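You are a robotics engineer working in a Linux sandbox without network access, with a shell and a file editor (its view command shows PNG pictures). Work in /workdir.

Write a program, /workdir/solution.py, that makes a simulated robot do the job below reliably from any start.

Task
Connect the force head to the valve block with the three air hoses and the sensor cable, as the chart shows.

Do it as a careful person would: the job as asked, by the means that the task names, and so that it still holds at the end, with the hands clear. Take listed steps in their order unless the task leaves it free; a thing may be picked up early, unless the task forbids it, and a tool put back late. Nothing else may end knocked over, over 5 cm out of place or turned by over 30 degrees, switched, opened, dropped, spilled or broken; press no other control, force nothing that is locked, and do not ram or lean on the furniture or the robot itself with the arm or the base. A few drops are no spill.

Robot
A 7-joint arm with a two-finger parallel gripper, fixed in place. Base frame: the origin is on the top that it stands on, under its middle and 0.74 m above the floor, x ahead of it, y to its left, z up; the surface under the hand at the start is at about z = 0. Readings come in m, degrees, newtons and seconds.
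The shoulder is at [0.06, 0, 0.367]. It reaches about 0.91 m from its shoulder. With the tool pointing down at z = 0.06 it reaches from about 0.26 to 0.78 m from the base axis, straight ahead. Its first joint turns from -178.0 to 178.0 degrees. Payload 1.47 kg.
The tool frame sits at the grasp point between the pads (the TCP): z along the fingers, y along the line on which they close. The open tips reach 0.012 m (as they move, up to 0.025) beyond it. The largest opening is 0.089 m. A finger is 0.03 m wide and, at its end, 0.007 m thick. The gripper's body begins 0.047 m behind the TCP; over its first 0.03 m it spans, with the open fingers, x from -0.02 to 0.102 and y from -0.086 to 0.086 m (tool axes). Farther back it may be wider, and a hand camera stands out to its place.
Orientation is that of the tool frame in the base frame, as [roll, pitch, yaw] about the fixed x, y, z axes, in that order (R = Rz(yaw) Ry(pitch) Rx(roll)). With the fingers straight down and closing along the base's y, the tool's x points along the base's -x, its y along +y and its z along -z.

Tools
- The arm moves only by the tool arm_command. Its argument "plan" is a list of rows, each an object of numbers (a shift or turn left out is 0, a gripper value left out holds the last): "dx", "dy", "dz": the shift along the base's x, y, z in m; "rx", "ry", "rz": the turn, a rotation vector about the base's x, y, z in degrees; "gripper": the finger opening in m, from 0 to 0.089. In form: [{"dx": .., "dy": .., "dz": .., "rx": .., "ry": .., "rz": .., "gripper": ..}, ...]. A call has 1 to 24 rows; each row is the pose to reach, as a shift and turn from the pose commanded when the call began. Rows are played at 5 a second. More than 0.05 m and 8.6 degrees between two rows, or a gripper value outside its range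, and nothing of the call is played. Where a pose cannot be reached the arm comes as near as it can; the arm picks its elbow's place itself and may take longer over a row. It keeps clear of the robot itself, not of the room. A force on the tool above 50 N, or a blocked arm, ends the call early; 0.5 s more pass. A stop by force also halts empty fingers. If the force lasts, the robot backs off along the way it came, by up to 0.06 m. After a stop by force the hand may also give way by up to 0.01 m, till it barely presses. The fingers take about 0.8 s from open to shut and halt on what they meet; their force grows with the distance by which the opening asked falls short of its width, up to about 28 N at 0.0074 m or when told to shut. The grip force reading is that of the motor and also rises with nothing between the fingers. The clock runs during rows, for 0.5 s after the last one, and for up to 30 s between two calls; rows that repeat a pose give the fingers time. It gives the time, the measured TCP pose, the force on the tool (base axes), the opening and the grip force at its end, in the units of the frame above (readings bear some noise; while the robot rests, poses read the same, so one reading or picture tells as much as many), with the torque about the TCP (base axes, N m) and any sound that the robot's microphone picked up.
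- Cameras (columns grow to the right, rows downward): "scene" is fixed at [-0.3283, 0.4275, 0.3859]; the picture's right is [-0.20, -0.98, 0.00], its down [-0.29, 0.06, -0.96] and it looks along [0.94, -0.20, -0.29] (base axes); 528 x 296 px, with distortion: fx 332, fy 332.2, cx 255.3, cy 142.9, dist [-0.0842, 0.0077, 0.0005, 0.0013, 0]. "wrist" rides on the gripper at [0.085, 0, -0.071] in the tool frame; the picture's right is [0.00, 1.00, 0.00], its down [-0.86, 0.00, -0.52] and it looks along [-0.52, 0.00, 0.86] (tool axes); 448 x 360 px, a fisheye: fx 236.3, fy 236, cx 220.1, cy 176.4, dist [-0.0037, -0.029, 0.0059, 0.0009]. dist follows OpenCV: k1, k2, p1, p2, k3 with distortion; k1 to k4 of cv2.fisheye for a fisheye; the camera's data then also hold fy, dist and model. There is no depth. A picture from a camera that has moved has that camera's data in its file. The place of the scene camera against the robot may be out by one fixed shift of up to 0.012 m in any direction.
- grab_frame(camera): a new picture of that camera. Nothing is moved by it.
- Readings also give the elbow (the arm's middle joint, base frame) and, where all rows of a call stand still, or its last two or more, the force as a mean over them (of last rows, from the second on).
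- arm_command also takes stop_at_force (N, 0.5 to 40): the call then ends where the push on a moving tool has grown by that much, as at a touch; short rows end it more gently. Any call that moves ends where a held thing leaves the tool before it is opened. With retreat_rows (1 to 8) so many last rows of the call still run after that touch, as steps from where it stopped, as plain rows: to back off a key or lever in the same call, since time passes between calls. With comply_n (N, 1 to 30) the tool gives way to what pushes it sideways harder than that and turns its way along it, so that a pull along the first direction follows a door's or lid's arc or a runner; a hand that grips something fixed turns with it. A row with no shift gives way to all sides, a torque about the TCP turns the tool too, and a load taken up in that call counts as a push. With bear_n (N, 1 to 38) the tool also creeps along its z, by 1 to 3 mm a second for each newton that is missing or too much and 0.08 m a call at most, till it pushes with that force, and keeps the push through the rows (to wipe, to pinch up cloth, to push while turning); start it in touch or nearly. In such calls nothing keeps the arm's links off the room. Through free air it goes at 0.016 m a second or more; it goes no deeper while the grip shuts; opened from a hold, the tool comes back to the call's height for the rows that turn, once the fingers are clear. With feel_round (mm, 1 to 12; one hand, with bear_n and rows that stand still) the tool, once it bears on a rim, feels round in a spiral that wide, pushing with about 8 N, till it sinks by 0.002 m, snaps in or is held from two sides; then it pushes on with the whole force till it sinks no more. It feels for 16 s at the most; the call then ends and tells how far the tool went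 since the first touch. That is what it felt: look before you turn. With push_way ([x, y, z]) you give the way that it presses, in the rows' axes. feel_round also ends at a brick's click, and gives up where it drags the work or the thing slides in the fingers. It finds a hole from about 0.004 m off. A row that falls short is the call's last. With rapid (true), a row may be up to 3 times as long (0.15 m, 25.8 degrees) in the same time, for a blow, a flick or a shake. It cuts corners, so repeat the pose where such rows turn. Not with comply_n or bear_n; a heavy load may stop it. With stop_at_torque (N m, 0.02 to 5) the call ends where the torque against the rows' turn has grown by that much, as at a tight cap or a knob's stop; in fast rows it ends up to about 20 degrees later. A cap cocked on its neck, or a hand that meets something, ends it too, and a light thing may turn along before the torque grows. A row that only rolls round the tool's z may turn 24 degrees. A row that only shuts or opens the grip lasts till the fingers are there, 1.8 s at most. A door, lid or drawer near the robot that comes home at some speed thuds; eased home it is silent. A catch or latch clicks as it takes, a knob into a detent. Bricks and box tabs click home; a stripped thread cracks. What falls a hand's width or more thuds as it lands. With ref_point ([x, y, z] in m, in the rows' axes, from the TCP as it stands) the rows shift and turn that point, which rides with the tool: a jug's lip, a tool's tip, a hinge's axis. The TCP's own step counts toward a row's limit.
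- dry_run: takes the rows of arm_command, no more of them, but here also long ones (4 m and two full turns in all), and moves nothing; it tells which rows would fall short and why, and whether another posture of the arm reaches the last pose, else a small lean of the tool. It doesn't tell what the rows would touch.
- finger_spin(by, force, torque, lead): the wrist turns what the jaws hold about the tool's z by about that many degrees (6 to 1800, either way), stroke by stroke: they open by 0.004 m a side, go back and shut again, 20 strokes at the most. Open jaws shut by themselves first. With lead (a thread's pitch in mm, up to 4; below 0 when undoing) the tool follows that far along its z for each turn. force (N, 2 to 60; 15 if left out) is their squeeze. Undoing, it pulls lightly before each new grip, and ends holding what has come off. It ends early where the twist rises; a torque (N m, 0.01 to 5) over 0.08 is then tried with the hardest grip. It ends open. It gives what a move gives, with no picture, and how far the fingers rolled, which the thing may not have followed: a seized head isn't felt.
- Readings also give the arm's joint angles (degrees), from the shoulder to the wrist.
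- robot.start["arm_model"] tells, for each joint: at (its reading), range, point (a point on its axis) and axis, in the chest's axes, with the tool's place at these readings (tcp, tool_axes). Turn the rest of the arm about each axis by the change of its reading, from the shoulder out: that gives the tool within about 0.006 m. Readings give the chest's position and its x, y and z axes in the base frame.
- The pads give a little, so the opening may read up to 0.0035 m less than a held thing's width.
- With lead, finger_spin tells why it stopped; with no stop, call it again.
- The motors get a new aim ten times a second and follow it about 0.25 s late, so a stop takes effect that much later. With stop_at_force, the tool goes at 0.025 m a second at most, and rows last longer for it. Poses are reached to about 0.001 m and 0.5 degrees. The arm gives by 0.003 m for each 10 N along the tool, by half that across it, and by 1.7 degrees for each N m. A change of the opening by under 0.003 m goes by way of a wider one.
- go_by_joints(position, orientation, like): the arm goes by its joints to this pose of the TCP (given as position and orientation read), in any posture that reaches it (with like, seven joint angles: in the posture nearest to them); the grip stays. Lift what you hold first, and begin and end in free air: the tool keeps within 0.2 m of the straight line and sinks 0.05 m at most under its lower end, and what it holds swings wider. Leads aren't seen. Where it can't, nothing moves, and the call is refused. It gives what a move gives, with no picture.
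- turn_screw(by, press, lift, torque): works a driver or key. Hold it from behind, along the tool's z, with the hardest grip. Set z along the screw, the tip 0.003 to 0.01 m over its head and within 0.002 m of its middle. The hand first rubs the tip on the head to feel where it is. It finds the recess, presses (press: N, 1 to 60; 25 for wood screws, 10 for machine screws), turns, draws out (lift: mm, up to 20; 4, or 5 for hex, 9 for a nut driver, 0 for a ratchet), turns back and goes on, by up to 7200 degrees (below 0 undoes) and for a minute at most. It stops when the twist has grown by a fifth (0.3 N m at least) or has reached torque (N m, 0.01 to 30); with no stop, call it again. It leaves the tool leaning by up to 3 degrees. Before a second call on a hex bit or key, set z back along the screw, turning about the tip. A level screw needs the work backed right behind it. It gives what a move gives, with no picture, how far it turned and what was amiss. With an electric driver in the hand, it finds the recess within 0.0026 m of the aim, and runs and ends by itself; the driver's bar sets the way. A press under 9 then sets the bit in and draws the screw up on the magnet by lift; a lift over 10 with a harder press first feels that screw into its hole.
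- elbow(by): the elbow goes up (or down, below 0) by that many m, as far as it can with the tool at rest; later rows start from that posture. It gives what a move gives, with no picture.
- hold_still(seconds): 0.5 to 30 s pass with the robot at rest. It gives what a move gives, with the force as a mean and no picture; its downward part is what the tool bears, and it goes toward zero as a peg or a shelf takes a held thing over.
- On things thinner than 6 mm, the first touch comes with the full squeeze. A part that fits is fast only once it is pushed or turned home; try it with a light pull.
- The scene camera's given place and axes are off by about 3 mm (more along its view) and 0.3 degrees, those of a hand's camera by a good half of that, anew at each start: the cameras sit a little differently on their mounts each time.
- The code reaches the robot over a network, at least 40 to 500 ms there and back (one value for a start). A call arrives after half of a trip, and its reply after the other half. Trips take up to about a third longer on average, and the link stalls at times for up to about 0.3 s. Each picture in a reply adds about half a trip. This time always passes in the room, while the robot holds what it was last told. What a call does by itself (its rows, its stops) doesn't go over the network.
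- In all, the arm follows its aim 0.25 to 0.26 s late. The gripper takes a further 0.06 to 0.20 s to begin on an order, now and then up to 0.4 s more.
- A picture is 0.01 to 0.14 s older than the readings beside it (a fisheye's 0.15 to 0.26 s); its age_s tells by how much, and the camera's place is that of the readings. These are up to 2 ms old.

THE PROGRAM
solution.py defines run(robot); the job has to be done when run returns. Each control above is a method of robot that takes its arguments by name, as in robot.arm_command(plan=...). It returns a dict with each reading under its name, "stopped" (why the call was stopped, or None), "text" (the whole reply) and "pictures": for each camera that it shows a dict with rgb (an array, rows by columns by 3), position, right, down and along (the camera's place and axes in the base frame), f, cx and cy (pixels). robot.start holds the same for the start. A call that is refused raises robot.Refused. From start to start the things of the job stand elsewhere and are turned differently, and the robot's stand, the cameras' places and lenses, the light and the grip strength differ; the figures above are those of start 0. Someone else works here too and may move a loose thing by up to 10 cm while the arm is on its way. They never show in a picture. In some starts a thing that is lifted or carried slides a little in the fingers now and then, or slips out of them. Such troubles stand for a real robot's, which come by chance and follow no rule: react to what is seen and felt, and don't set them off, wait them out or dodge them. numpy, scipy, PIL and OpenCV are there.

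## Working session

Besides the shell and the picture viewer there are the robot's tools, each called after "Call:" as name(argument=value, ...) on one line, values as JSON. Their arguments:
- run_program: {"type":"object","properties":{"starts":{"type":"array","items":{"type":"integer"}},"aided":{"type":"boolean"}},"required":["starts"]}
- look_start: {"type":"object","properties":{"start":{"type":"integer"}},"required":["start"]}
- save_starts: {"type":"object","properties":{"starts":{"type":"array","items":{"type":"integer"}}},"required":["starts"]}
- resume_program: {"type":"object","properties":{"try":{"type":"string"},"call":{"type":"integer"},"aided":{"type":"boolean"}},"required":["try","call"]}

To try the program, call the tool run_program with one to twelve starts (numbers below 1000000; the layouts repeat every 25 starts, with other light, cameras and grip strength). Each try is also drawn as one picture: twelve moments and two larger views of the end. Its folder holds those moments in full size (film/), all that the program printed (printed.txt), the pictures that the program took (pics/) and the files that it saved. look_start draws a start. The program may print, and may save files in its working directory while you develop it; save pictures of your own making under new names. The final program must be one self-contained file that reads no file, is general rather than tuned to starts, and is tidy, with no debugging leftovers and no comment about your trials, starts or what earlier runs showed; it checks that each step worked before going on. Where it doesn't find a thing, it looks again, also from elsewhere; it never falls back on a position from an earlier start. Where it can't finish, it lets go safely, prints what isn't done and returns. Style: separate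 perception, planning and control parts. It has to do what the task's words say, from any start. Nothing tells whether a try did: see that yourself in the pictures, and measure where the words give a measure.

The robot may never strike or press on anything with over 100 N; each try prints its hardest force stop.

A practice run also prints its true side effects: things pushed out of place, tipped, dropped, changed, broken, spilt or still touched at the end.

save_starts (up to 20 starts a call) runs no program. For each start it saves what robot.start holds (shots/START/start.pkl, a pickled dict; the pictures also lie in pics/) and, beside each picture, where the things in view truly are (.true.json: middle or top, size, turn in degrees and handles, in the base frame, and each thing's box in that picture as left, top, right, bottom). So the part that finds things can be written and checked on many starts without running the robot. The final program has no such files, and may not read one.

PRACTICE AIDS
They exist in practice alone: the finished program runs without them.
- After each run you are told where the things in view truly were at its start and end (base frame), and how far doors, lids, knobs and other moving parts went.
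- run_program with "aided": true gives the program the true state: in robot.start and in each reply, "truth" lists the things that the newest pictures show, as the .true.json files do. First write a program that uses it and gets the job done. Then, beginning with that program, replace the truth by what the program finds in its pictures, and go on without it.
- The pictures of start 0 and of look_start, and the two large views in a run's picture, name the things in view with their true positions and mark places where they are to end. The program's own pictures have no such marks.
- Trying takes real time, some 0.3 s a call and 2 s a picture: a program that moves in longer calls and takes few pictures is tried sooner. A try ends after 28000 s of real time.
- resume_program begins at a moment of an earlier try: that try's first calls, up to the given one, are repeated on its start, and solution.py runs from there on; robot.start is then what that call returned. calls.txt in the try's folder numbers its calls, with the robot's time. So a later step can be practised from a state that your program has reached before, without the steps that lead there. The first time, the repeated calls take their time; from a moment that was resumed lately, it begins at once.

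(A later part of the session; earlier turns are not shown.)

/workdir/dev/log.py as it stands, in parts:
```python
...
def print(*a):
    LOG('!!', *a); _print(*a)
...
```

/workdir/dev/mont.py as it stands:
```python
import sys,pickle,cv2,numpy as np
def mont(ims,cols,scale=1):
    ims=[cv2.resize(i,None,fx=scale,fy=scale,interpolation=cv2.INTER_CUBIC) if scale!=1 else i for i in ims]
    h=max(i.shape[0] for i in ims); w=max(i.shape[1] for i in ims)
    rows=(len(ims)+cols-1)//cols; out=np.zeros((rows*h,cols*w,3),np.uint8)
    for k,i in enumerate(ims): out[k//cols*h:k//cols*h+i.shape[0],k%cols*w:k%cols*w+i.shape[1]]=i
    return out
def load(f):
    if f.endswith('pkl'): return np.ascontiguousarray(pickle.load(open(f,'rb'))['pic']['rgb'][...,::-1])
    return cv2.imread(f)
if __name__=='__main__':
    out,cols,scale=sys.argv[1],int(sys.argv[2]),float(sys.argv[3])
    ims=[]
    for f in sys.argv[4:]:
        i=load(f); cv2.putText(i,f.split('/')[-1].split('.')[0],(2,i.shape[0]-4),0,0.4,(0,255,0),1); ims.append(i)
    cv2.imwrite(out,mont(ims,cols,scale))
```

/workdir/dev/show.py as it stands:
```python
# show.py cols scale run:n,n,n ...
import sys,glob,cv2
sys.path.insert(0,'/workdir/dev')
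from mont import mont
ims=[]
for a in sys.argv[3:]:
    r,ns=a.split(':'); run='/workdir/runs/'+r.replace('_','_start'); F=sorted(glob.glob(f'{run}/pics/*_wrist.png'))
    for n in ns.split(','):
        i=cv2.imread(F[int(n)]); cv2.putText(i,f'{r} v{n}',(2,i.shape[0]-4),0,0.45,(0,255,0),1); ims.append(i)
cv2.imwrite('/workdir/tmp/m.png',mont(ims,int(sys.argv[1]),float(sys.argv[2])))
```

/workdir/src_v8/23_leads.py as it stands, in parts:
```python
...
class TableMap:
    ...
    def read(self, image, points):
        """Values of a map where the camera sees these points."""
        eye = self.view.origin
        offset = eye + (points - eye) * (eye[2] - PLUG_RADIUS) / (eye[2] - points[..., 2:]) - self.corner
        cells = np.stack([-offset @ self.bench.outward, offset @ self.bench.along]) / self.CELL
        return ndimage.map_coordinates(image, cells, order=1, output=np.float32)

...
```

```bash
cd /workdir && cat src/23_leads.py
```

```text
# ---- Plugs and hoses -------------------------------------------------------

def materials(rgb):
    """How well each pixel fits each lead's colour, brass and steel, from 0 to 1."""
    fits = {colour: 1.15 * colour_strength(rgb, colour) for colour in ("red", "blue", "yellow")}
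    fits["black"] = (0.74 - rgb.max(-1) - 2.0 * np.maximum(np.ptp(rgb, axis=-1) - 0.08, 0)) / 0.42
    fits["brass"] = 1.5 * fits["yellow"]
    fits["steel"] = 0.55 * (1 - fits["yellow"])
    return {name: np.clip(fit, 0, 1).astype(np.float32) for name, fit in fits.items()}


class PlugFit:
    """Matches the shape of a plug to the pixels of a view around a first guess."""

    def __init__(self, view, fits, usable, guess, reach):
        self.view = view
        middle = guess.point(BOOT_END / 2)
        self.pixel_size = np.linalg.norm(middle - view.origin) / view.focal[0]
        rows, columns = np.nonzero(usable)
        pixels = np.column_stack([columns, rows])
        near = np.linalg.norm(pixels - view.project(middle), axis=1) < reach / self.pixel_size
        self.rays = view.rays(pixels[near])
        metal = "steel" if guess.colour == "yellow" else "brass"
        self.parts = [(0.0, NOSE_END, NOSE_RADIUS), (NOSE_END, COLLAR_END, PLUG_RADIUS),
                      (COLLAR_END, BODY_END, PLUG_RADIUS), (BODY_END, BOOT_END, BOOT_RADIUS),
                      (BOOT_END, BOOT_END + 0.008, HOSE_RADIUS)]
        self.fits = np.array([fits[name][rows[near], columns[near]]
                              for name in (metal, metal, guess.colour, "black", guess.colour)])

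    def cover(self, plug):
        """How much of each pixel shows each of the plug's parts."""
        back, eye = -plug.axis, self.view.origin - plug.tip
        slope = self.rays @ back
        sine = np.sqrt(np.maximum(1 - slope ** 2, 1e-6))
        miss = np.abs(self.rays @ np.cross(back, eye)) / sine
        station = (eye @ back - slope * (self.rays @ eye)) / sine ** 2
        covers, free = np.zeros(self.fits.shape), 1.0
        for k in np.argsort([abs(start + end - 2 * eye @ back) for start, end, _ in self.parts]):
            start, end, radius = self.parts[k]
            bulge = np.sqrt(np.maximum(radius ** 2 - miss ** 2, 0)) * np.abs(slope)
            margins = np.array([radius - miss, np.minimum(station - start, end - station) * sine + bulge])
            covers[k] = np.minimum(np.clip(0.5 + margins / (1.5 * self.pixel_size), 0, 1).prod(0), free)
            free = free - covers[k]
        return covers

    def score(self, plug):
        """About 1 where all of a plug's outline matches, and below 0 where none does."""
        return np.sum(self.cover(plug) * (2 * self.fits - 1)) * self.pixel_size ** 2 / PLUG_AREA

    def shares(self, plug):
        """How well the pixels of the plug's metal, body and boot match, each from 0 to 1."""
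        cover = self.cover(plug)
        return [np.sum(cover[k] * self.fits[k]) / (np.sum(cover[k]) + 3.0) for k in (slice(2), 2, 3)]

    def best(self, plug_of, steps, spreads=np.inf):
        """The best match among plug_of(values), starting from values of zero."""
        def cost(values):
            return 0.01 * np.sum((values / spreads) ** 2) - self.score(plug_of(values))
        simplex = np.vstack([np.zeros(len(steps)), np.diag(steps)])
        values = optimize.minimize(cost, simplex[0], method="Nelder-Mead", options={
            "initial_simplex": simplex, "xatol": np.inf, "fatol": 2e-4}).x
        plug = plug_of(values)
        plug.score = self.score(plug)
        return plug


@dataclass
class End:
    """A loose end of a lead: its plug, if seen, and its hose from there on as points.

    The first point lies `station` behind the plug's tip.
    """
    plug: Plug
    hose: np.ndarray
    station: float = BOOT_END

    @property
    def heading(self):
        return self.plug.heading if self.plug else heading_of(self.hose[0] - self.hose[3])

    @property
    def middle(self):
        """Where the plug is, or else where it should be."""
        return self.plug.middle if self.plug else self.hose[0] + (self.station - BODY_MIDDLE) * direction(self.heading)

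    @property
    def course(self):
        """Points all along the lead; what is not seen of it is taken to run straight on."""
        unseen = max(HOSE_LENGTH - TableMap.STEP * (len(self.hose) - 1), 0) + BOOT_END
        onward = direction(heading_of(self.hose[-1] - self.hose[-12:][0]))
        return np.vstack([self.middle, self.hose, self.hose[-1] + unseen * onward])


class TableMap:
    """What one view shows of the table in front of the blocks, mapped from above."""

    CELL, STEP = 0.0015, 0.008

    def __init__(self, view, bench):
        self.view, self.bench = view, bench
        self.usable = view.clear_of([box.corners() for box in bench.obstacles] + view.fingers)
        self.fits = materials(view.rgb / self._light()[..., None])
        self.corner = bench.point(-0.48, TABLE_EDGE + 0.025, PLUG_RADIUS)
        self.grid = plane_grid(self.corner, self.CELL * bench.along, -self.CELL * bench.outward, 660, 285)
        self.seen = view.sample(self.usable.astype(np.float32), self.grid) > 0.99
        self.heights = {colour: bench.hose_height(colour, self.grid) for colour in COLOURS}
        self.maps = {colour: view.sample(self.fits[colour] * self.usable, level(self.grid, height[..., None]))
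                     for colour, height in self.heights.items()}
        self.ends = {colour: self._find_ends(colour) for colour in COLOURS}

    def _light(self):
        """The brightness of the bare table at each pixel, shadows included."""
        size = 2 * round(0.018 * self.view.focal[0] / self.view.origin[2]) + 1
        bright = cv2.GaussianBlur(self.view.rgb.min(-1), (0, 0), 1.0)
        closed = cv2.morphologyEx(bright, cv2.MORPH_CLOSE, np.ones((size, size), np.uint8))
        return np.clip(cv2.blur(closed, (size // 2, size // 2)), 0.45, 1.3)

    def _blurred(self, image, blur):
        return cv2.GaussianBlur(image.astype(np.float32), (0, 0), blur / self.CELL)

    def _peaks(self, image, least, count):
        """The places of a map's highest peaks."""
        for _ in range(count):
            peak = np.unravel_index(np.argmax(image), image.shape)
            if image[peak] < least:
                return
            yield self.grid[peak]
            image = image * (np.linalg.norm(self.grid - self.grid[peak], axis=-1) > 0.022)

    def read(self, image, points):
        """Values of a map where the camera sees these points."""
        eye = self.view.origin
        offset = eye + (points - eye) * (eye[2] - PLUG_RADIUS) / (eye[2] - points[..., 2:]) - self.corner
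        cells = np.stack([-offset @ self.bench.outward, offset @ self.bench.along]) / self.CELL
        return ndimage.map_coordinates(image, cells, order=1, output=np.float32)

    def _others(self, colour, above=0.0):
        return np.any([(self.maps[other] > 0.5) & (self.heights[other] > above)
                       for other in COLOURS if other != colour], axis=0)

    def clutter(self, colour, above=0.0, blur=0.0005):
        """A map of the leads other than this one, as far as they stand `above` the table."""
        taken = self._others(colour, above)
        for end in self.ends[colour]:
            taken &= ~end.plug.covers(self.grid, 0.004)
        for other in set(COLOURS) - {colour} if above < PLUG_RADIUS else ():
            for end in self.ends[other]:
                taken |= end.plug.covers(self.grid, 0.001)
        return self._blurred(taken, blur)

    def lies_on(self, upper, lower, hose):
        """Whether the lead coloured `upper` hides a part of this stretch of the `lower` one's hose."""
        points = np.linspace(hose[:-1], hose[1:], 4, endpoint=False)
        return np.sum((self.read(self.maps[upper], points) > 0.6) & (self.read(self.maps[lower], points) < 0.3)) > 1

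    def trace(self, colour, places, headings, length):
        """Follow a hose by a beam search from the best of these starts; its points and score."""
        hose, covered = self.maps[colour], (self._others(colour) | ~self.seen).astype(np.float32)
        turns = np.array([-14.0, -7.0, -3.0, 0.0, 3.0, 7.0, 14.0])
        paths, headings = level(places, HOSE_RADIUS)[:, None], np.asarray(headings, float)
        scores, best = np.zeros(len(paths)), (paths[0], 0.0)
        for _ in range(round(length / self.STEP)):
            parents = np.repeat(np.arange(len(paths)), len(turns))
            headings = (headings[:, None] + turns).ravel()
            step, aside = self.STEP * direction(headings), 0.011 * direction(headings + 90)
            places = paths[parents, -1] + step
            between = places - step / 2
            gains = ((self.read(hose, places) + self.read(hose, between)) / 2 - 0.2
                     - (self.read(hose, between + aside) + self.read(hose, between - aside)) / 2)
            gains = np.where(self.read(covered, between) > 0.5, np.maximum(gains, -0.08), gains)
            scores = (scores[:, None] - 0.0008 * turns ** 2).ravel() + gains
            order = np.argsort(-scores)
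            cells = np.column_stack([places[order, :2] / 0.002, headings[order] / 8]).round()
            keep = order[np.sort(np.unique(cells, axis=0, return_index=True)[1])[:150]]
            paths = np.concatenate([paths[parents[keep]], places[keep, None]], axis=1)
            headings, scores = headings[keep], scores[keep]
            if scores[0] > best[1]:
                best = (paths[0], scores[0])
            elif scores[0] < best[1] - 1.2:
                break
        return best

    def find_hose(self, colour):
        """The longest stretch of this colour's hose, as points; None if there is none."""
        ridges = self._blurred(self.maps[colour], 0.002) - self._blurred(self.maps[colour], 0.007)
        around, found = np.arange(0, 360, 10), [(None, 3.0)]
        deeper_than_shadow = 0.62 if colour == "black" else 0.4
        for seed in self._peaks(ridges, 0.1, 8):
            half, _ = self.trace(colour, np.tile(seed, (len(around), 1)), around, HOSE_LENGTH)
            if len(half) > 2:
                hose, score = self.trace(colour, half[-1:], [heading_of(half[-3] - half[-1])], HOSE_LENGTH)
                if np.median(self.read(self.maps[colour], hose)) > deeper_than_shadow:
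                    found.append((hose, score))
        return max(found, key=lambda trace: trace[1])[0]

    def end_from(self, anchor):
        """The loose end of a lead as far as its hose can be followed from its filled port; or None."""
        hose, _ = self.trace(anchor.colour, anchor.hose_start[None], [anchor.inward + 180], HOSE_LENGTH)
        return End(None, hose[::-1], BOOT_END + HOSE_LENGTH - self.STEP * (len(hose) - 1)) if len(hose) > 15 else None

    def hose_near(self, colour, place, heading):
        """The place and heading of the hose that runs near `place`; None if there is none."""
        for reach, turns in ((0.02, (-20, 0, 20)), (0.055, (-35, -15, 0, 15, 35))):
            starts = [(place - 3 * self.STEP * direction(heading + turn) + aside * direction(heading + 90), heading + turn)
                      for aside in np.arange(-reach, reach, 0.001) for turn in turns]
            points, score = self.trace(colour, *map(np.array, zip(*starts)), 6 * self.STEP)
            if len(points) >= 6 and score > 1.0:
                return points[2:5].mean(0), wrap(heading_of(points[5] - points[1]), heading)
        return None

    def _find_ends(self, colour):
        """The ends of this lead whose plugs are seen lying on the table, the best match first."""
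        blobs = self._blurred(self.maps[colour], 0.005)
        if colour == "black":
            blobs *= self._blurred(self.maps["yellow"], 0.01) > 0.004
        ends = []
        found = filter(None, (self._end_at(colour, peak) for peak in self._peaks(blobs, 0.45, 8)))
        for end in sorted(found, key=lambda end: -end.plug.score):
            if all(np.linalg.norm(end.plug.middle - other.plug.middle) > 0.013 for other in ends):
                ends.append(end)
        return ends[:2]

    def _end_at(self, colour, middle):
        """The plug whose body lies near `middle`, with its hose; None if it is no plug."""
        def lying(place, heading):
            return Plug(colour, place + BODY_MIDDLE * direction(heading), wrap(heading))
        around = np.arange(0, 360, 6)
        tail, _ = self.trace(colour, middle + 0.022 * direction(around), around, 0.07)
        if len(tail) < 3:
            return None
        ahead = heading_of(middle - tail[1])
        fit = PlugFit(self.view, self.fits, self.usable, lying(middle, ahead), 0.05)
        guess = max((lying(middle + shift * direction(ahead), ahead + turn)
                     for turn in (-24, -12, 0, 12, 24) for shift in (-0.003, 0, 0.004)), key=fit.score)
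        plug = fit.best(lambda v: lying(guess.middle + [v[0], v[1], 0], guess.heading + v[2]),
                        (0.002, 0.002, 8.0), np.array([0.01, 0.01, 15.0]))
        metal, body, _ = fit.shares(plug)
        if plug.score < 0.0 or body < 0.55 or (colour == "black" and metal < 0.25):
            return None
        hose, _ = self.trace(colour, plug.point(BOOT_END)[None], [plug.heading + 180], HOSE_LENGTH)
        return End(plug, hose) if len(hose) > 3 else None


class CloseFit(PlugFit):
    """The match of a plug between the fingers.

    How much of a brass nose shows tells how the plug is tipped, so brass counts for more.
    Black counts for less, since the fingers' shadow is as dark.
    """

    def __init__(self, view, guess):
        super().__init__(view, materials(view.rgb), view.clear_of(view.fingers), guess, 0.05)

    def score(self, plug):
        if plug.colour == "yellow":
            return super().score(plug)
        cover = self.cover(plug)
        brass = cover[0] + cover[1]
        gain = (6 * np.sum(brass * (2 * self.fits[0] - 1.1 * brass))
                + (0.5 if plug.colour == "black" else 1.0) * np.sum(cover[2:] * (2 * self.fits[2:] - 1)))
        return gain * self.pixel_size ** 2 / PLUG_AREA


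def plug_between_fingers(view, expected, on_table):
    """The plug between the fingers, which may have slid and tipped from where it is expected.

    One view does not tell how far off it is: it is taken to touch the table if it lies
    there, and otherwise to have slid across the line of sight.
    """
    fit, aside = CloseFit(view, expected), direction(expected.heading + 90)
    way = np.cross(aside, UP if on_table else view.origin - expected.middle)
    way /= np.linalg.norm(way)
    shifts = list(itertools.product(np.linspace(-0.018, 0.018, 19), (-0.004, 0.0, 0.004) if on_table else (0.0,)))
    spreads = np.array([0.01, 0.003, 6.0] if on_table else [0.01, 0.001, 1.5])

    def moved(pitch, slide, sideways, turn=0.0):
        plug = Plug(expected.colour, np.zeros(3), expected.heading + turn, pitch)
        plug.tip = expected.middle + slide * way + sideways * aside + BODY_MIDDLE * plug.axis
        return plug.resting() if on_table else plug

    def fitted(pitch):
        start = max(shifts, key=lambda shift: fit.score(moved(pitch, *shift)) - 2 * abs(shift[0]))
        return fit.best(lambda v: moved(pitch, *(v[:2] + start), v[2]), (0.001, 0.001, 2.0), spreads)
    doubt = 0.05 if on_table else 0.08
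    return max(map(fitted, (-30, -24, -17, -10, 0, 12)),
               key=lambda plug: plug.score - doubt * min(abs(plug.pitch - expected.pitch) / 10, 1))


def plug_as_felt(seen, expected, view, shortfall):
    """The plug seen in this view, given that a touch found its tip `shortfall` farther back.

    That also tells how much of a slide across the line of sight was really one along the plug.
    """
    sight = seen.tip - view.origin
    rise = np.clip(-shortfall * sight[2] / np.linalg.norm(level(sight)), *sorted((0, (expected.middle - seen.middle)[2])))
    return replace(seen, tip=seen.tip - shortfall * direction(seen.heading) + rise * UP)


def stand_off(view, port):
    """How far the plug in this port stands proud of it; None if the view does not show it there."""
    def standing(out, aside=0.0):
        return Plug(port.colour, port.point(out - NOSE_END) + aside * direction(port.inward + 90), port.inward)
    fit = PlugFit(view, materials(view.rgb), view.clear_of(view.fingers), standing(0.004), 0.045)
    fit.fits[0] = 0.5
    plug = fit.best(lambda v: standing(*v), (0.002, 0.001), np.array([0.004, 0.002]))
    offset = plug.tip - standing(0.0).tip
    out, aside = -offset @ direction(port.inward), offset @ direction(port.inward + 90)
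    LOG('sits', port.colour, port.side, plug.score, out * 1000, aside * 1000, fit.shares(plug))
    return out if plug.score > 0.3 and out < NOSE_END and abs(aside) < 0.005 else None
```

View /workdir/tmp/m.png

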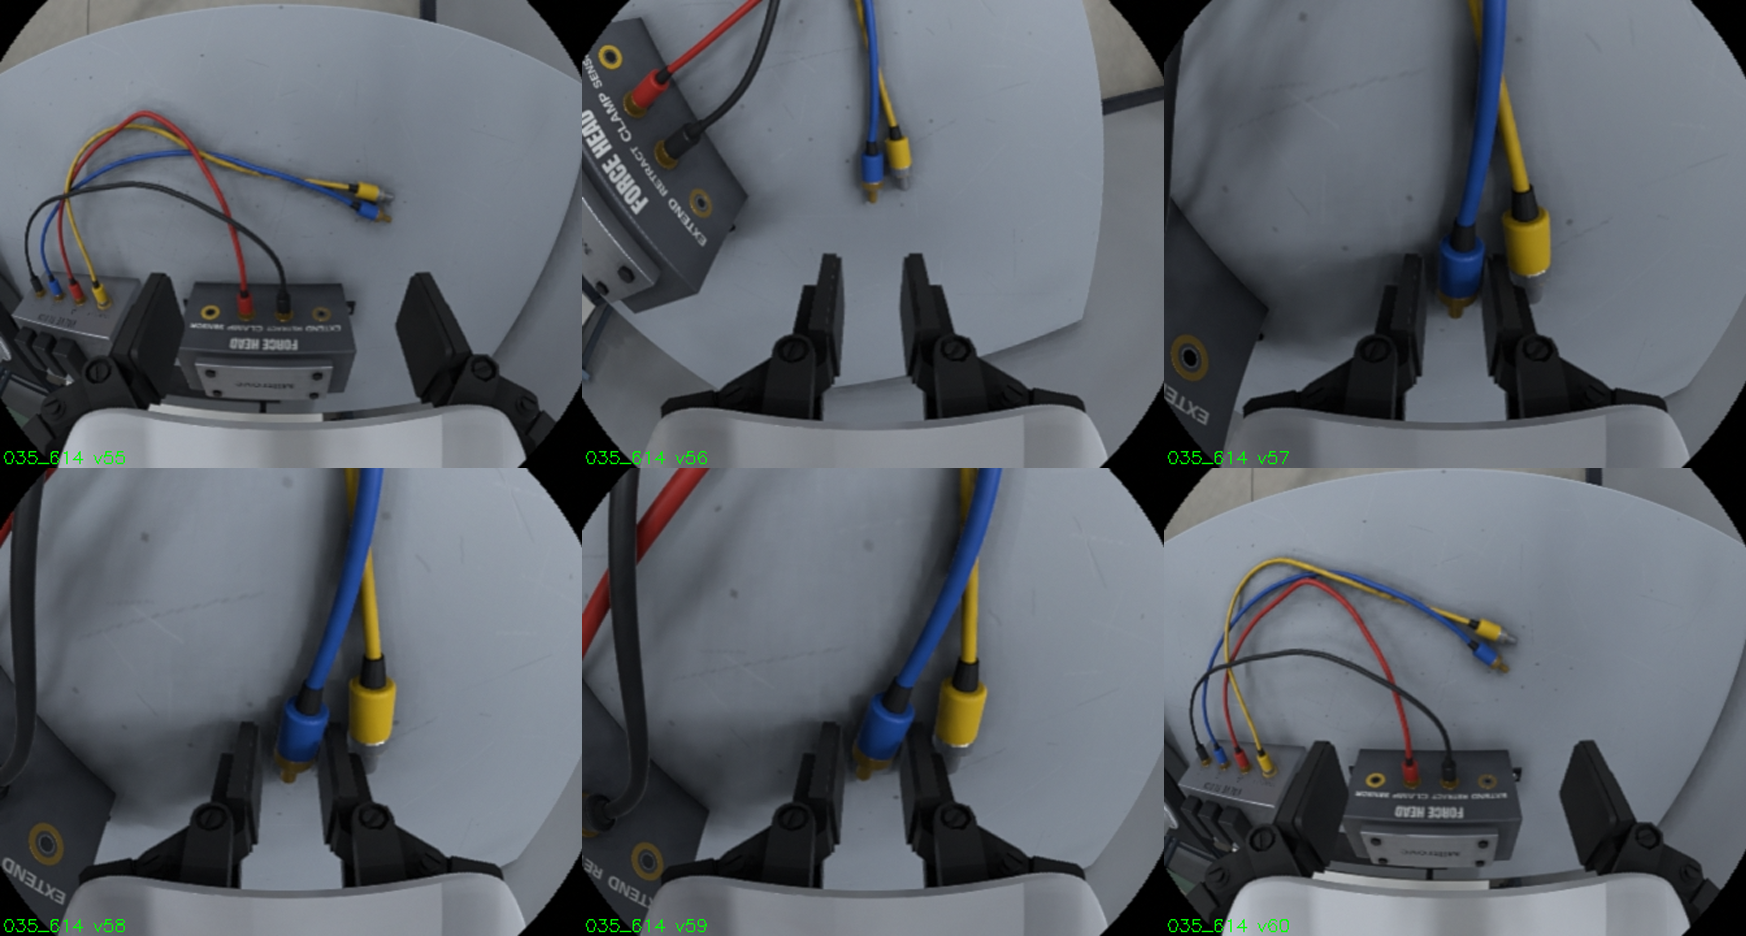

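```bash
cd /workdir && python dev/show.py 3 1.3 035_614:63,64,65,66,67,70,71,72,73 && grep -n "" runs/035_start614/log.txt | sed -n '186,230p' | cut -c1-220
```

```text
186:t800 v67    option blue 1.50 2.69 [] Plug([0.63 0.14 0.0075] h-51.0 s0.17) G(0.515 0.275 t0 h-44 st0.205 f-44 r0) G(0.550 0.284 t0 h-3 st0.205 f-3 r0)
187:t800 v67 plan blue 1 G(0.515 0.275 t0 h-44 st0.205 f-44 r0) G(0.550 0.284 t0 h-3 st0.205 f-3 r0)
188:t804 v68 seen G(0.528 0.281 t0 h-39 st0.210 f-27 r0) 8.91 [15.20 27.10 16.80 113.70 -11.90 40.50 -97.00]
189:t807 v69 seen G(0.532 0.277 t0 h-41 st0.215 f-29 r0) 7.75 [14.80 29.20 17.40 110.50 -12.90 41.80 -101.10]
190:t813 v69 down 0.60 0.0000 [1.20 -0.60 -0.20]
191:t816 v69 grip [0.53 0.28 0.0263] 0.0073
192:t820 v69 carried True True 0.530 0.279 0.114 h-42 [1.00 -3.40 -2.10] 0.0073 True
193:t826 v69 carried False False 0.550 0.284 0.045 h-3 [-0.20 -3.60 -0.80] 0.0077 True
194:t837 v70    option blue 1.50 7.05 [] Plug([0.60 0.13 0.0075] h-74.3 s0.40) G(0.464 0.287 t0 h-3 st0.269 f8 r0) G(0.519 0.218 t0 h-17 st0.269 f-6 r0)
195:t837 v70 plan blue 1 G(0.464 0.287 t0 h-3 st0.269 f8 r0) G(0.519 0.218 t0 h-17 st0.269 f-6 r0)
196:t842 v71 seen G(0.459 0.287 t0 h21 st0.274 f9 r0) 12.82 [15.70 21.70 20.00 122.40 -12.10 37.80 -133.00]
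197:t847 v71 down 9.20 0.0000 [0.60 -0.20 1.50]
198:t847 v71 !! Trouble with the blue lead's plug on the far block: the fingers came down on something.
199:t855 v72    option blue 2.30 7.63 [] Plug([0.60 0.13 0.0075] h-73.0 s0.41) G(0.580 0.188 t0 h-82 st0.085 f-71 r0) G(0.692 0.213 t0 h-20 st0.085 f-9 r0)
200:t855 v72 plan blue 1 G(0.580 0.188 t0 h-82 st0.085 f-71 r0) G(0.692 0.213 t0 h-20 st0.085 f-9 r0)
201:t859 v73 seen G(0.587 0.184 t0 h-82 st0.090 f-70 r0) 9.22 [16.00 29.40 4.20 108.10 -3.20 42.70 -75.60]
202:t862 v74 seen G(0.588 0.178 t0 h-85 st0.095 f-73 r0) 7.05 [15.40 30.10 4.20 106.80 -3.30 43.20 -76.70]
203:t869 v74 down 0.30 0.0000 [-0.10 0.70 1.00]
204:t872 v74 grip [0.59 0.18 0.0261] 0.0050
205:t874 v74 carried True True 0.588 0.178 0.050 h-85 [-1.50 1.60 -5.70] 0.0050 True
206:t876 v74 carried False True 0.588 0.178 0.057 h-85 [-0.80 -0.20 -9.00] 0.0050 True
207:t876 v74 !! Trouble with the blue lead's plug on the far block: the hose caught on something.
208:t883 v75    option blue 2.60 4.47 [] Plug([0.59 0.13 0.0075] h-79.7 s0.16) G(0.488 0.290 t0 h-8 st0.245 f3 r0) G(0.535 0.227 t0 h-20 st0.245 f-9 r0)
209:t883 v75 plan blue 1 G(0.488 0.290 t0 h-8 st0.245 f3 r0) G(0.535 0.227 t0 h-20 st0.245 f-9 r0)
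210:t888 v76 seen G(0.484 0.290 t0 h5 st0.250 f5 r0) 10.08 [13.10 25.60 21.90 116.90 -14.60 39.90 -127.70]
211:t893 v76 down 6.50 0.0000 [-0.30 -1.50 1.90]
212:t893 v76 !! Trouble with the blue lead's plug on the far block: the fingers came down on something.
213:t900 v77    option blue 2.90 6.19 [] Plug([0.59 0.13 0.0075] h-79.3 s0.20) G(0.487 0.290 t0 h2 st0.245 f2 r0) G(0.535 0.227 t0 h-9 st0.245 f-9 r0)
214:t900 v77 plan blue 1 G(0.487 0.290 t0 h2 st0.245 f2 r0) G(0.535 0.227 t0 h-9 st0.245 f-9 r0)
215:t906 v78 seen G(0.482 0.290 t0 h5 st0.250 f5 r0) 11.22 [9.30 26.30 26.00 116.80 -17.50 40.60 -135.40]
216:t912 v78 down 5.30 0.0000 [-0.70 -0.40 1.90]
217:t912 v78 !! Trouble with the blue lead's plug on the far block: the fingers came down on something.
218:t920 v79    option blue 3.20 6.94 [] Plug([0.59 0.13 0.0075] h-78.4 s0.21) G(0.541 0.286 t0 h-42 st0.189 f-31 r0) G(0.545 0.318 t0 h-14 st0.189 f-3 r0)
219:t920 v79 plan blue 1 G(0.541 0.286 t0 h-42 st0.189 f-31 r0) G(0.545 0.318 t0 h-14 st0.189 f-3 r0)
220:t925 v80 seen G(0.547 0.286 t0 h-22 st0.194 f-22 r0) 10.72 [20.60 30.70 11.10 106.70 -8.20 43.40 -102.00]
221:t928 v81 seen G(0.554 0.287 t0 h-7 st0.199 f-19 r0) 9.78 [17.00 32.10 15.00 105.00 -11.40 44.30 -119.90]
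222:t932 v82 seen G(0.560 0.286 t0 h-9 st0.204 f-21 r0) 7.67 [14.30 33.50 17.90 103.40 -14.00 45.20 -133.90]
223:t937 v82 down 9.90 0.0000 [0.30 -0.20 2.00]
224:t937 v82 !! Trouble with the blue lead's plug on the far block: the fingers came down on something.
225:t944 v83 sits blue -1 0.60 -0.0518 0.25 [0.67 0.89 0.62]
226:t944 v83 sits yellow -1 0.50 -0.16 -0.30 [0.42 0.90 0.60]
227:t944 v83 sits black -1 0.71 0.18 1.11 [0.73 0.91 0.79]
228:t944 v83 sits red -1 0.56 0.0188 0.26 [0.74 0.84 0.62]
229:t948 v84 sits yellow 1 0.50 0.89 0.90 [0.44 0.90 0.57]
230:t948 v84 sits red 1 0.53 1.07 -0.41 [0.69 0.83 0.61]
```

View /workdir/tmp/m.png

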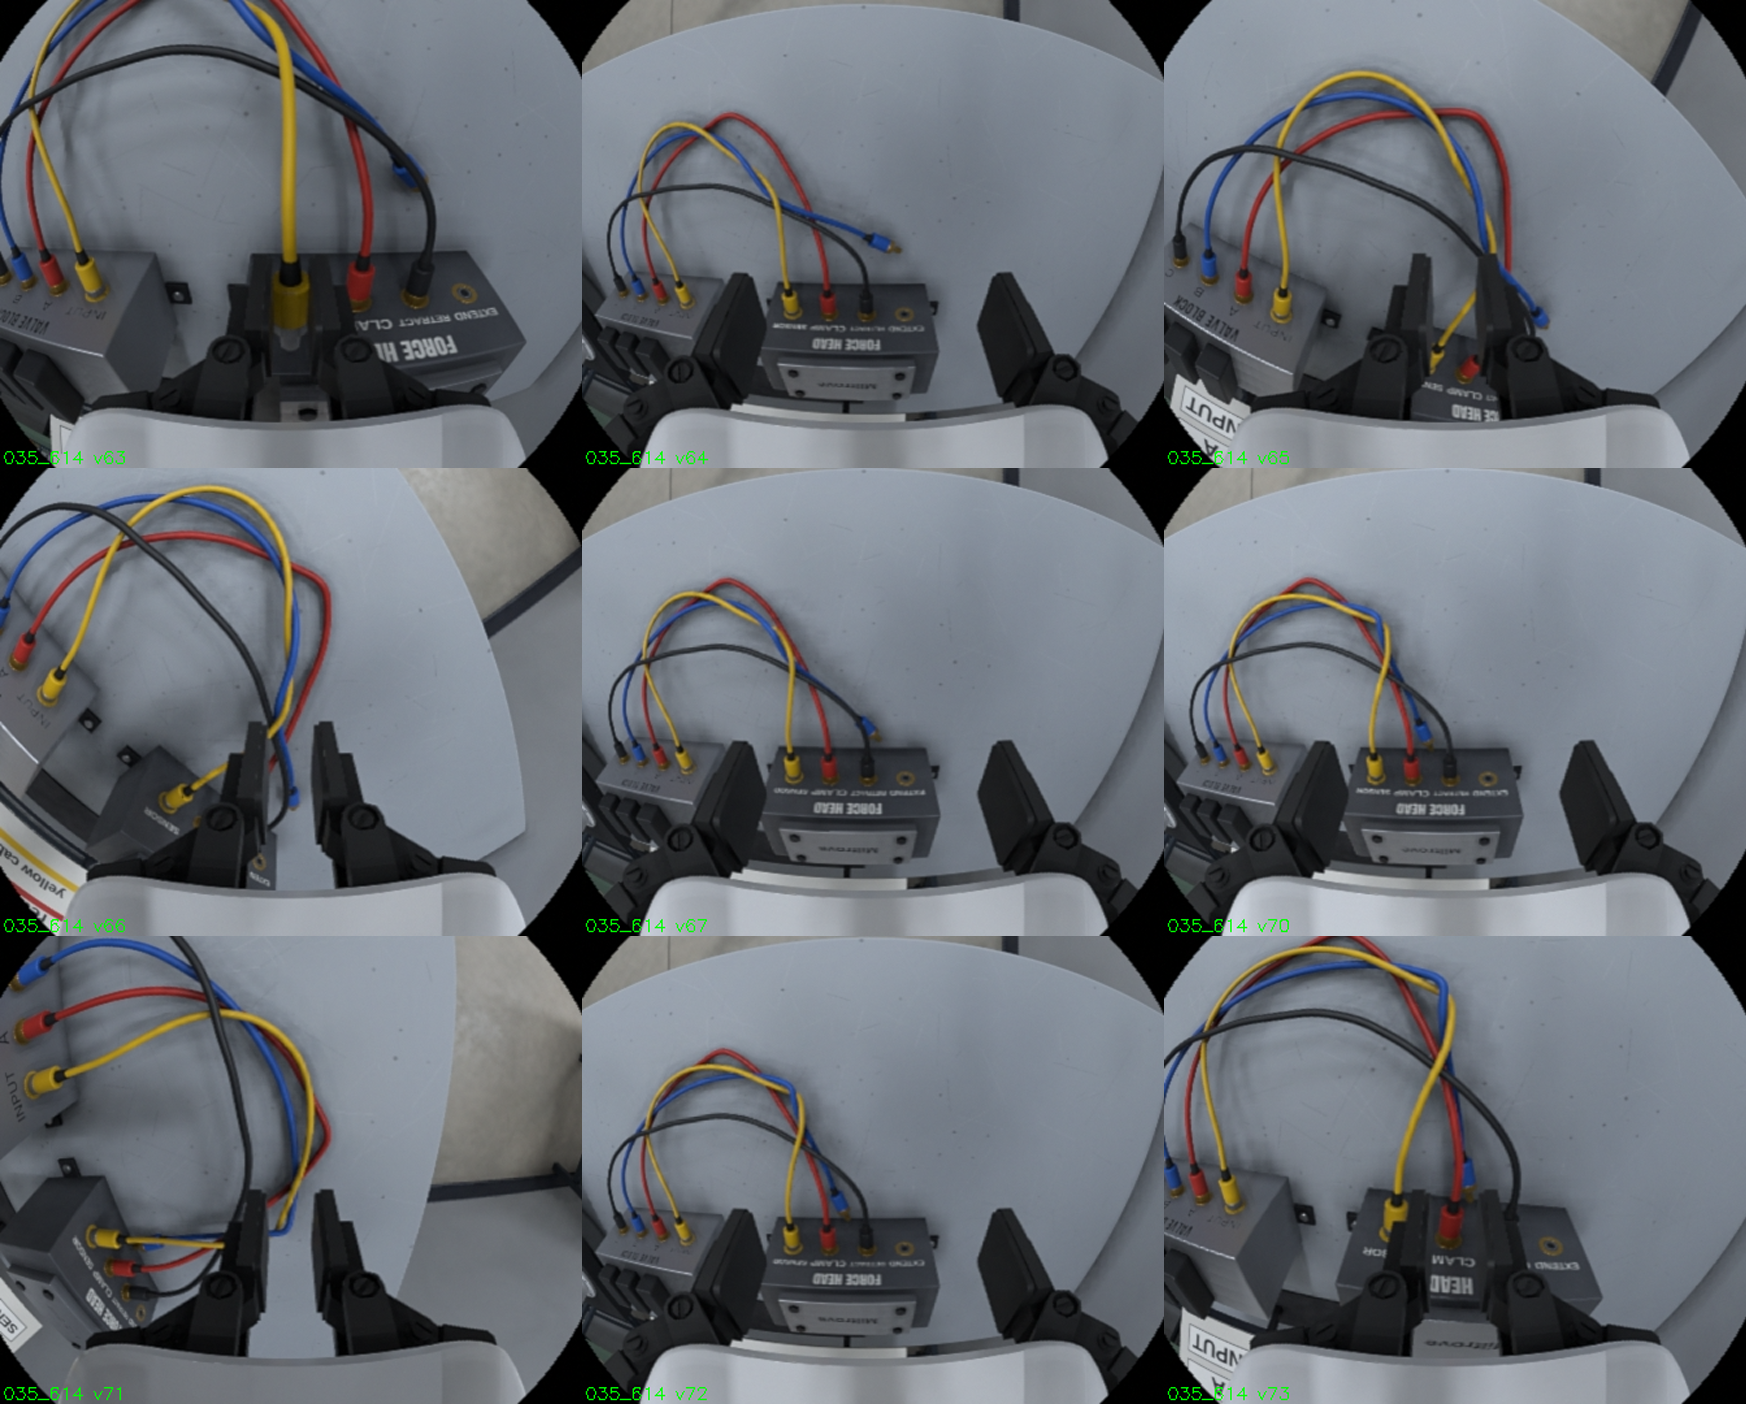

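```bash
cd /workdir && cat > dev/t_hind.py <<'EOF'
import sys,glob,re
for pat in sys.argv[1:]:
  for d in sorted(glob.glob('runs/'+pat.replace('_','_start'))):
    L=open(d+'/log.txt').read().split('\n')
    opts={}; plans=[]
    for l in L:
        m=re.match(r't(\d+) v(\d+)\s+option (\w+) (\S+) (\S+) \[(.*?)\]',l)
        if m:
            opts.setdefault(m[2],{})[m[3]]=(float(m[4]),float(m[5]),[float(x) for x in m[6].split()])
        m=re.match(r't(\d+) v(\d+) plan (\w+) (\S+) (.*)',l)
        if m: plans.append([m[2],m[3],m[4],not m[5].endswith('None'),''])
        if '!!' in l and plans: plans[-1][4]+='!'
    out=[]
    for v,c,s,rel,tr in plans:
        o=opts.get(v,{})
        h=max(o[c][2],default=0) if c in o else 0
        out.append(('|' if s=='1' and not any(x[0]=='|' for x in out) else '')+(c[:3].lower() if rel else c[:3].upper())+(f'<{h:.1f}v{v}>' if h>=0.9 else '')+tr)
    print(d[5:],' '.join(out))
EOF
python dev/t_hind.py '024_*' '031_*' '035_*'; cat src/10_geometry.py
```

```text
024_start500 bla RED YEL BLU BLA |blu RED YEL BLA BLU!
024_start501 bla YEL RED BLU BLA |YEL RED BLA BLU!
024_start502 yel bla YEL RED BLA BLU |YEL BLA RED<1.2v38> blu BLU!
024_start503 yel YEL RED BLU<1.0v20> BLA |yel YEL RED blu BLA BLU<1.0v47> red RED!
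024_start504 blu yel<1.2v12> yel yel yel yel YEL RED BLU BLA |yel YEL RED BLU<1.0v52> BLA!
024_start505 yel bla red RED YEL BLU BLA |YEL<1.5v32> RED BLA BLU!
024_start506 yel YEL<1.5v12> yel YEL RED<1.0v25> bla BLA BLU |YEL RED BLA BLU!
024_start508 RED<1.5v10> yel yel yel YEL yel yel! yel! yel! bla BLA BLU |yel yel YEL red RED BLA BLU yel! yel! yel! yel! yel! yel! yel! yel! yel! yel! yel! yel! yel! yel! yel! yel!!
024_start511 bla yel YEL<1.5v14> BLA<1.0v18>! red RED<1.5v23> BLU<1.5v27> BLA |YEL RED<1.2v39> bla! bla BLA BLU!
024_start513 bla red RED<1.0v14> yel YEL blu BLU<1.0v28> bla BLA |yel YEL BLA RED<1.2v48> BLU!
024_start518 bla RED BLU yel! yel YEL BLA |bla BLA<1.1v42> BLU YEL<1.2v50> RED!
024_start523 bla RED YEL<1.2v16> BLU BLA |yel YEL RED BLA BLU!
031_start600 bla RED YEL BLU BLA |blu RED YEL BLA BLU!
031_start601 bla YEL RED BLU BLA |YEL! RED yel YEL BLA BLU!
031_start602 yel bla YEL RED BLU<1.0v22> bla bla BLA! BLA! BLA! bla! BLA! |bla BLA<1.5v54>! BLA! YEL BLU! RED<1.2v77> BLU!
031_start603 yel YEL RED BLU<1.0v20> BLA |yel YEL RED! BLA RED blu BLU!
031_start604 blu yel<1.2v12> yel yel YEL<1.5v19> RED<1.0v23> BLU BLA |yel YEL RED BLU<1.0v45> BLA!
031_start605 yel bla red RED YEL BLU BLA |YEL RED BLA BLU!
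031_start606 yel YEL<1.5v12> RED<1.0v16> bla BLU BLA |RED YEL BLA BLU!
031_start607 yel yel blu YEL BLA RED<1.5v25>! blu BLU red RED |RED<1.5v41> BLU<1.5v45> yel YEL BLA!
031_start608 RED<1.5v10> yel yel yel yel YEL BLU bla! |bla BLA<1.1v45> YEL! RED<1.1v51> BLU<1.1v55> yel! yel! yel! yel! yel yel YEL BLA!
031_start609 bla yel YEL BLU RED BLA |YEL BLA RED<1.2v38> BLU!
031_start610 yel blu bla bla bla YEL red RED BLA BLU |bla BLA<1.5v43> RED<1.5v47> yel<1.2v51> YEL BLU!
031_start611 bla BLA<1.0v12> yel YEL red! red red red RED BLU |YEL RED<1.2v42> bla BLA BLU!
035_start612 yel YEL<1.5v12>! blu yel YEL RED BLA BLU |YEL<1.5v34> RED BLU BLA!
035_start613 bla red blu RED<1.6v16> yel yel YEL BLA BLU |YEL BLA<1.1v42> blu blu! RED BLU!
035_start614 red blu yel RED yel yel yel! yel YEL BLU BLA |red red RED BLA BLU<1.1v55>! YEL<1.2v60> blu blu blu! blu! blu! blu! blu! blu! blu! blu! blu! blu! blu! blu! blu! blu! blu! blu! blu! blu! blu! blu! blu!!
035_start615 red blu yel YEL RED BLU<1.0v24> BLA! BLA |red RED BLA<1.1v41> yel<1.2v45>! BLU<2.7v47> yel YEL!
035_start616 yel yel YEL RED BLU BLA |YEL RED BLA BLU!
035_start617 bla red RED<1.5v14> BLA<1.0v18> yel yel yel! BLU yel! yel yel YEL |YEL RED BLA BLU!
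035_start618 bla RED! BLU yel! BLA yel yel YEL red RED |bla BLA BLU<1.1v53> red red RED YEL!
035_start619 yel YEL RED! blu BLU BLA red RED |yel yel YEL RED! RED BLA BLU!
035_start620 red bla yel YEL RED BLU BLA |yel yel! yel bla YEL RED BLA BLU!
035_start621 yel bla YEL RED BLU BLA |yel BLU bla YEL RED BLA!
035_start627 yel bla YEL RED BLA<1.0v22> BLU |YEL BLA! bla BLA RED<1.2v43> blu BLU!
035_start633 RED<1.5v10> yel yel yel YEL BLA BLU |RED<1.5v32> yel<1.2v36>! BLA<2.1v38> BLU<1.5v42> yel! yel! yel! yel! yel! yel yel YEL!

# ============================================================================
# Geometry
# ============================================================================

def direction(heading):
    """The level unit vector with this heading, or one for each of an array of headings."""
    angle = np.radians(heading)
    return np.stack([np.cos(angle), np.sin(angle), np.zeros_like(angle)], axis=-1)


def heading_of(vector):
    return float(np.degrees(np.arctan2(vector[1], vector[0])))


def wrap(angle, about=0.0):
    """The same angle, within half a turn of `about`."""
    return (angle - about + 180.0) % 360.0 - 180.0 + about


def level(point, z=0.0):
    return np.asarray(point) * [1.0, 1.0, 0.0] + z * UP


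def turned(vectors, angles):
    """Level vectors, turned about the vertical."""
    return vectors[..., :1] * direction(angles) + vectors[..., 1:2] * direction(angles + 90)


def plane_grid(corner, across, down, columns, rows):
    """A rows x columns array of points, one step `across` per column and `down` per row."""
    i, j = np.meshgrid(np.arange(columns), np.arange(rows))
    return corner + i[..., None] * np.asarray(across) + j[..., None] * np.asarray(down)


def filled(corners, count):
    """`count` points on each line between two corners of a solid."""
    first, second = np.triu_indices(len(corners), 1)
    return np.linspace(corners[first], corners[second], count).reshape(-1, 3)


@dataclass
class Pose:
    """A pose of the tool.

    The hand's camera looks toward `heading`.  `tilt` leans the fingers from straight
    down toward the heading and `roll` leans them toward the left of it.  Headings are
    not wrapped, so they also tell which way round the wrist turns.
    """
    position: np.ndarray
    heading: float
    tilt: float = 0.0
    roll: float = 0.0

    @property
    def axes(self):
        turn = Rotation.from_euler("ZXY", [self.heading, self.roll, -self.tilt], degrees=True)
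        return turn.as_matrix() @ np.diag([-1.0, 1.0, -1.0])

    @property
    def fingertips(self):
        return self.position + FINGER_REACH * self.axes[:, 2]

    def at(self, position):
        return Pose(np.asarray(position, float), self.heading, self.tilt, self.roll)

    def shifted(self, shift):
        return self.at(self.position + shift)

    def raised_to(self, z):
        return self.at(level(self.position, z))

    def toward(self, other, share):
        def mix(a, b):
            return a + (b - a) * share
        return Pose(mix(self.position, other.position), mix(self.heading, other.heading),
                    mix(self.tilt, other.tilt), mix(self.roll, other.roll))


@dataclass
class Plug:
    """A plug whose nose points toward `heading`, and upward by `pitch`."""
    colour: str
    tip: np.ndarray
    heading: float
    pitch: float = 0.0
    score: float = 0.0

    @property
    def axis(self):
        pitch = np.radians(self.pitch)
        return np.cos(pitch) * direction(self.heading) + np.sin(pitch) * UP

    def point(self, behind_tip):
        return self.tip - behind_tip * self.axis

    @property
    def middle(self):
        return self.point(BODY_MIDDLE)

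    def resting(self):
        """The same plug, raised or lowered till it touches the table."""
        lowest = min(self.point(station)[2] - radius * np.cos(np.radians(self.pitch)) for station, radius in
                     ((0.0, NOSE_RADIUS), (NOSE_END, PLUG_RADIUS), (BODY_END, PLUG_RADIUS)))
        return replace(self, tip=self.tip - lowest * UP)

    def covers(self, points, margin):
        """Which points of the table lie under the plug, or within `margin` of it."""
        behind = (self.tip - points) @ direction(self.heading)
        radius = np.where(behind < NOSE_END, NOSE_RADIUS, PLUG_RADIUS)
        return ((np.abs((points - self.tip) @ direction(self.heading + 90)) < radius + margin)
                & (np.abs(behind - BOOT_END / 2) < BOOT_END / 2 + margin))


def hand_parts(opening):
    """The hand as convex clouds of points in the tool's frame: four finger parts, body, camera."""
    def slab(*levels):
        return np.array([(x, y, z) for xs, ys, z in levels for x in xs for y in ys])
    parts = []
    for side in (-1, 1):
        def across(thickness):
            return side * opening / 2, side * (opening / 2 + thickness)
        narrow, wide = (-FINGER_HALF_WIDTH, FINGER_HALF_WIDTH), (-0.024, 0.024)
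        parts += [slab((narrow, across(FINGER_THICKNESS), FINGER_REACH), (narrow, across(0.016), 0.0),
                       (narrow, across(0.016), -0.015)),
                  slab((narrow, across(0.016), -0.015), (narrow, across(0.041), -0.028),
                       (wide, across(0.053), -0.04), (wide, across(0.053), -0.065))]
    body, camera = ((-0.03, 0.03), (-0.066, 0.066)), ((0.0, 0.102), (-0.02, 0.02))
    return parts + [slab((*body, -0.06), (*body, -0.14)), slab((*camera, -0.047), (*camera, -0.1))]


@functools.lru_cache
def hand_points(opening):
    return np.unique(np.vstack([filled(part, 5) for part in hand_parts(opening)]).round(5), axis=0)


@dataclass
class Box:
    """An upright box: a footprint turned by `heading`, from height `low` to `high`.

    The hand keeps `berth` away from it.
    """
    centre: np.ndarray
    heading: float
    half_size: tuple
    low: float
    high: float
    berth: float = 0.005

    def reaching_down(self):
        return replace(self, low=0.0)

    def corners(self):
        along, across = direction(self.heading), direction(self.heading + 90)
        return np.array([level(self.centre, z) + a * self.half_size[0] * along
                         + b * self.half_size[1] * across
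                         for z in (self.low, self.high)
                         for a, b in ((-1, -1), (1, -1), (1, 1), (-1, 1))])

    def distance(self, points):
        """Distance of each point from the box; negative inside."""
        offset = points - self.centre
        beyond = np.stack([np.abs(offset @ direction(self.heading)) - self.half_size[0],
                           np.abs(offset @ direction(self.heading + 90)) - self.half_size[1],
                           np.maximum(self.low - points[..., 2], points[..., 2] - self.high)], -1)
        return np.linalg.norm(np.maximum(beyond, 0), axis=-1) + np.minimum(beyond.max(-1), 0)


ROBOT_PLATE = Box(np.array([-0.01, 0.04, 0.0]), 0.0, (0.146, 0.176), 0.068, 0.10, 0.025)
ROBOT_FOOT = Box(np.array([0.0, 0.04, 0.0]), 0.0, (0.11, 0.11), 0.0, 0.07)


@dataclass
class Block:
    """A block with a row of four sockets; `inward` is the heading of a plug going in."""
    centre: np.ndarray
    inward: float

    @property
    def outward(self):
        return -direction(self.inward)

    @property
    def right(self):
        """To the right, for someone who faces the sockets."""
        return direction(self.inward - 90)

    def socket(self, index):
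        return self.centre + (index - 1.5) * SOCKET_PITCH * self.right

    def boxes(self):
        """The body, and the fittings on top of it, which stand back from the face."""
        middle = level(self.centre) - self.outward * BLOCK_DEPTH / 2
        return [Box(middle, self.inward, (BLOCK_DEPTH / 2, BLOCK_HALF_LENGTH), 0.0, BLOCK_HEIGHT),
                Box(middle - self.outward * 0.008, self.inward,
                    (BLOCK_DEPTH / 2 - 0.008, BLOCK_HALF_LENGTH), 0.0, BLOCK_HEIGHT + 0.032)]


@dataclass(eq=False)
class Port:
    """A socket and the lead it is to take; `side` is -1 on the near block and 1 on the far one."""
    colour: str
    side: int
    mouth: np.ndarray
    inward: float

    def point(self, in_front):
        return self.mouth - in_front * direction(self.inward)

    @property
    def hose_start(self):
        """Where the hose leaves a plug that is home."""
        return self.point(BOOT_END - NOSE_END)

    def __str__(self):
        return f"the {self.colour} lead's plug on the {'near' if self.side < 0 else 'far'} block"


class Bench:
    """The two blocks, their filled ports, and axes that run along them (u) and out from their faces (n)."""

    def __init__(self, blocks, filled=()):
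        self.blocks, self.filled = blocks, set(filled)
        self.origin = level(np.mean([block.centre for block in blocks], axis=0))
        self.inward = float(np.mean([block.inward for block in blocks]))
        self.along = direction(self.inward + 90)
        self.outward = -direction(self.inward)

    @property
    def obstacles(self):
        plugs = [Box(port.point(0.02), port.inward, (0.022, 0.009), port.mouth[2] - 0.009, port.mouth[2] + 0.009)
                 for port in self.filled]
        return [box for block in self.blocks for box in block.boxes()] + plugs + [ROBOT_PLATE, ROBOT_FOOT]

    def anchor(self, port):
        """The other port of this port's lead, if that one is filled."""
        return next((other for other in self.filled if other.colour == port.colour), None)

    def hose_height(self, colour, places):
        """How high a lead would be at these places, as it sinks from its sockets to the table."""
        heights = [np.interp(np.linalg.norm(level(places - port.mouth), axis=-1), (0.07, 0.22), (port.mouth[2], 0))
                   for port in self.filled if port.colour == colour]
        lowest = SOCKET_HEIGHT / 2 if len(heights) == 2 else PLUG_RADIUS
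        return np.max([np.full(places.shape[:-1], lowest), *heights], axis=0)

    def point(self, u, n, z=0.0):
        return self.origin + u * self.along + n * self.outward + z * UP

    def u(self, points):
        return (points - self.origin) @ self.along

    def n(self, points):
        return (points - self.origin) @ self.outward
```

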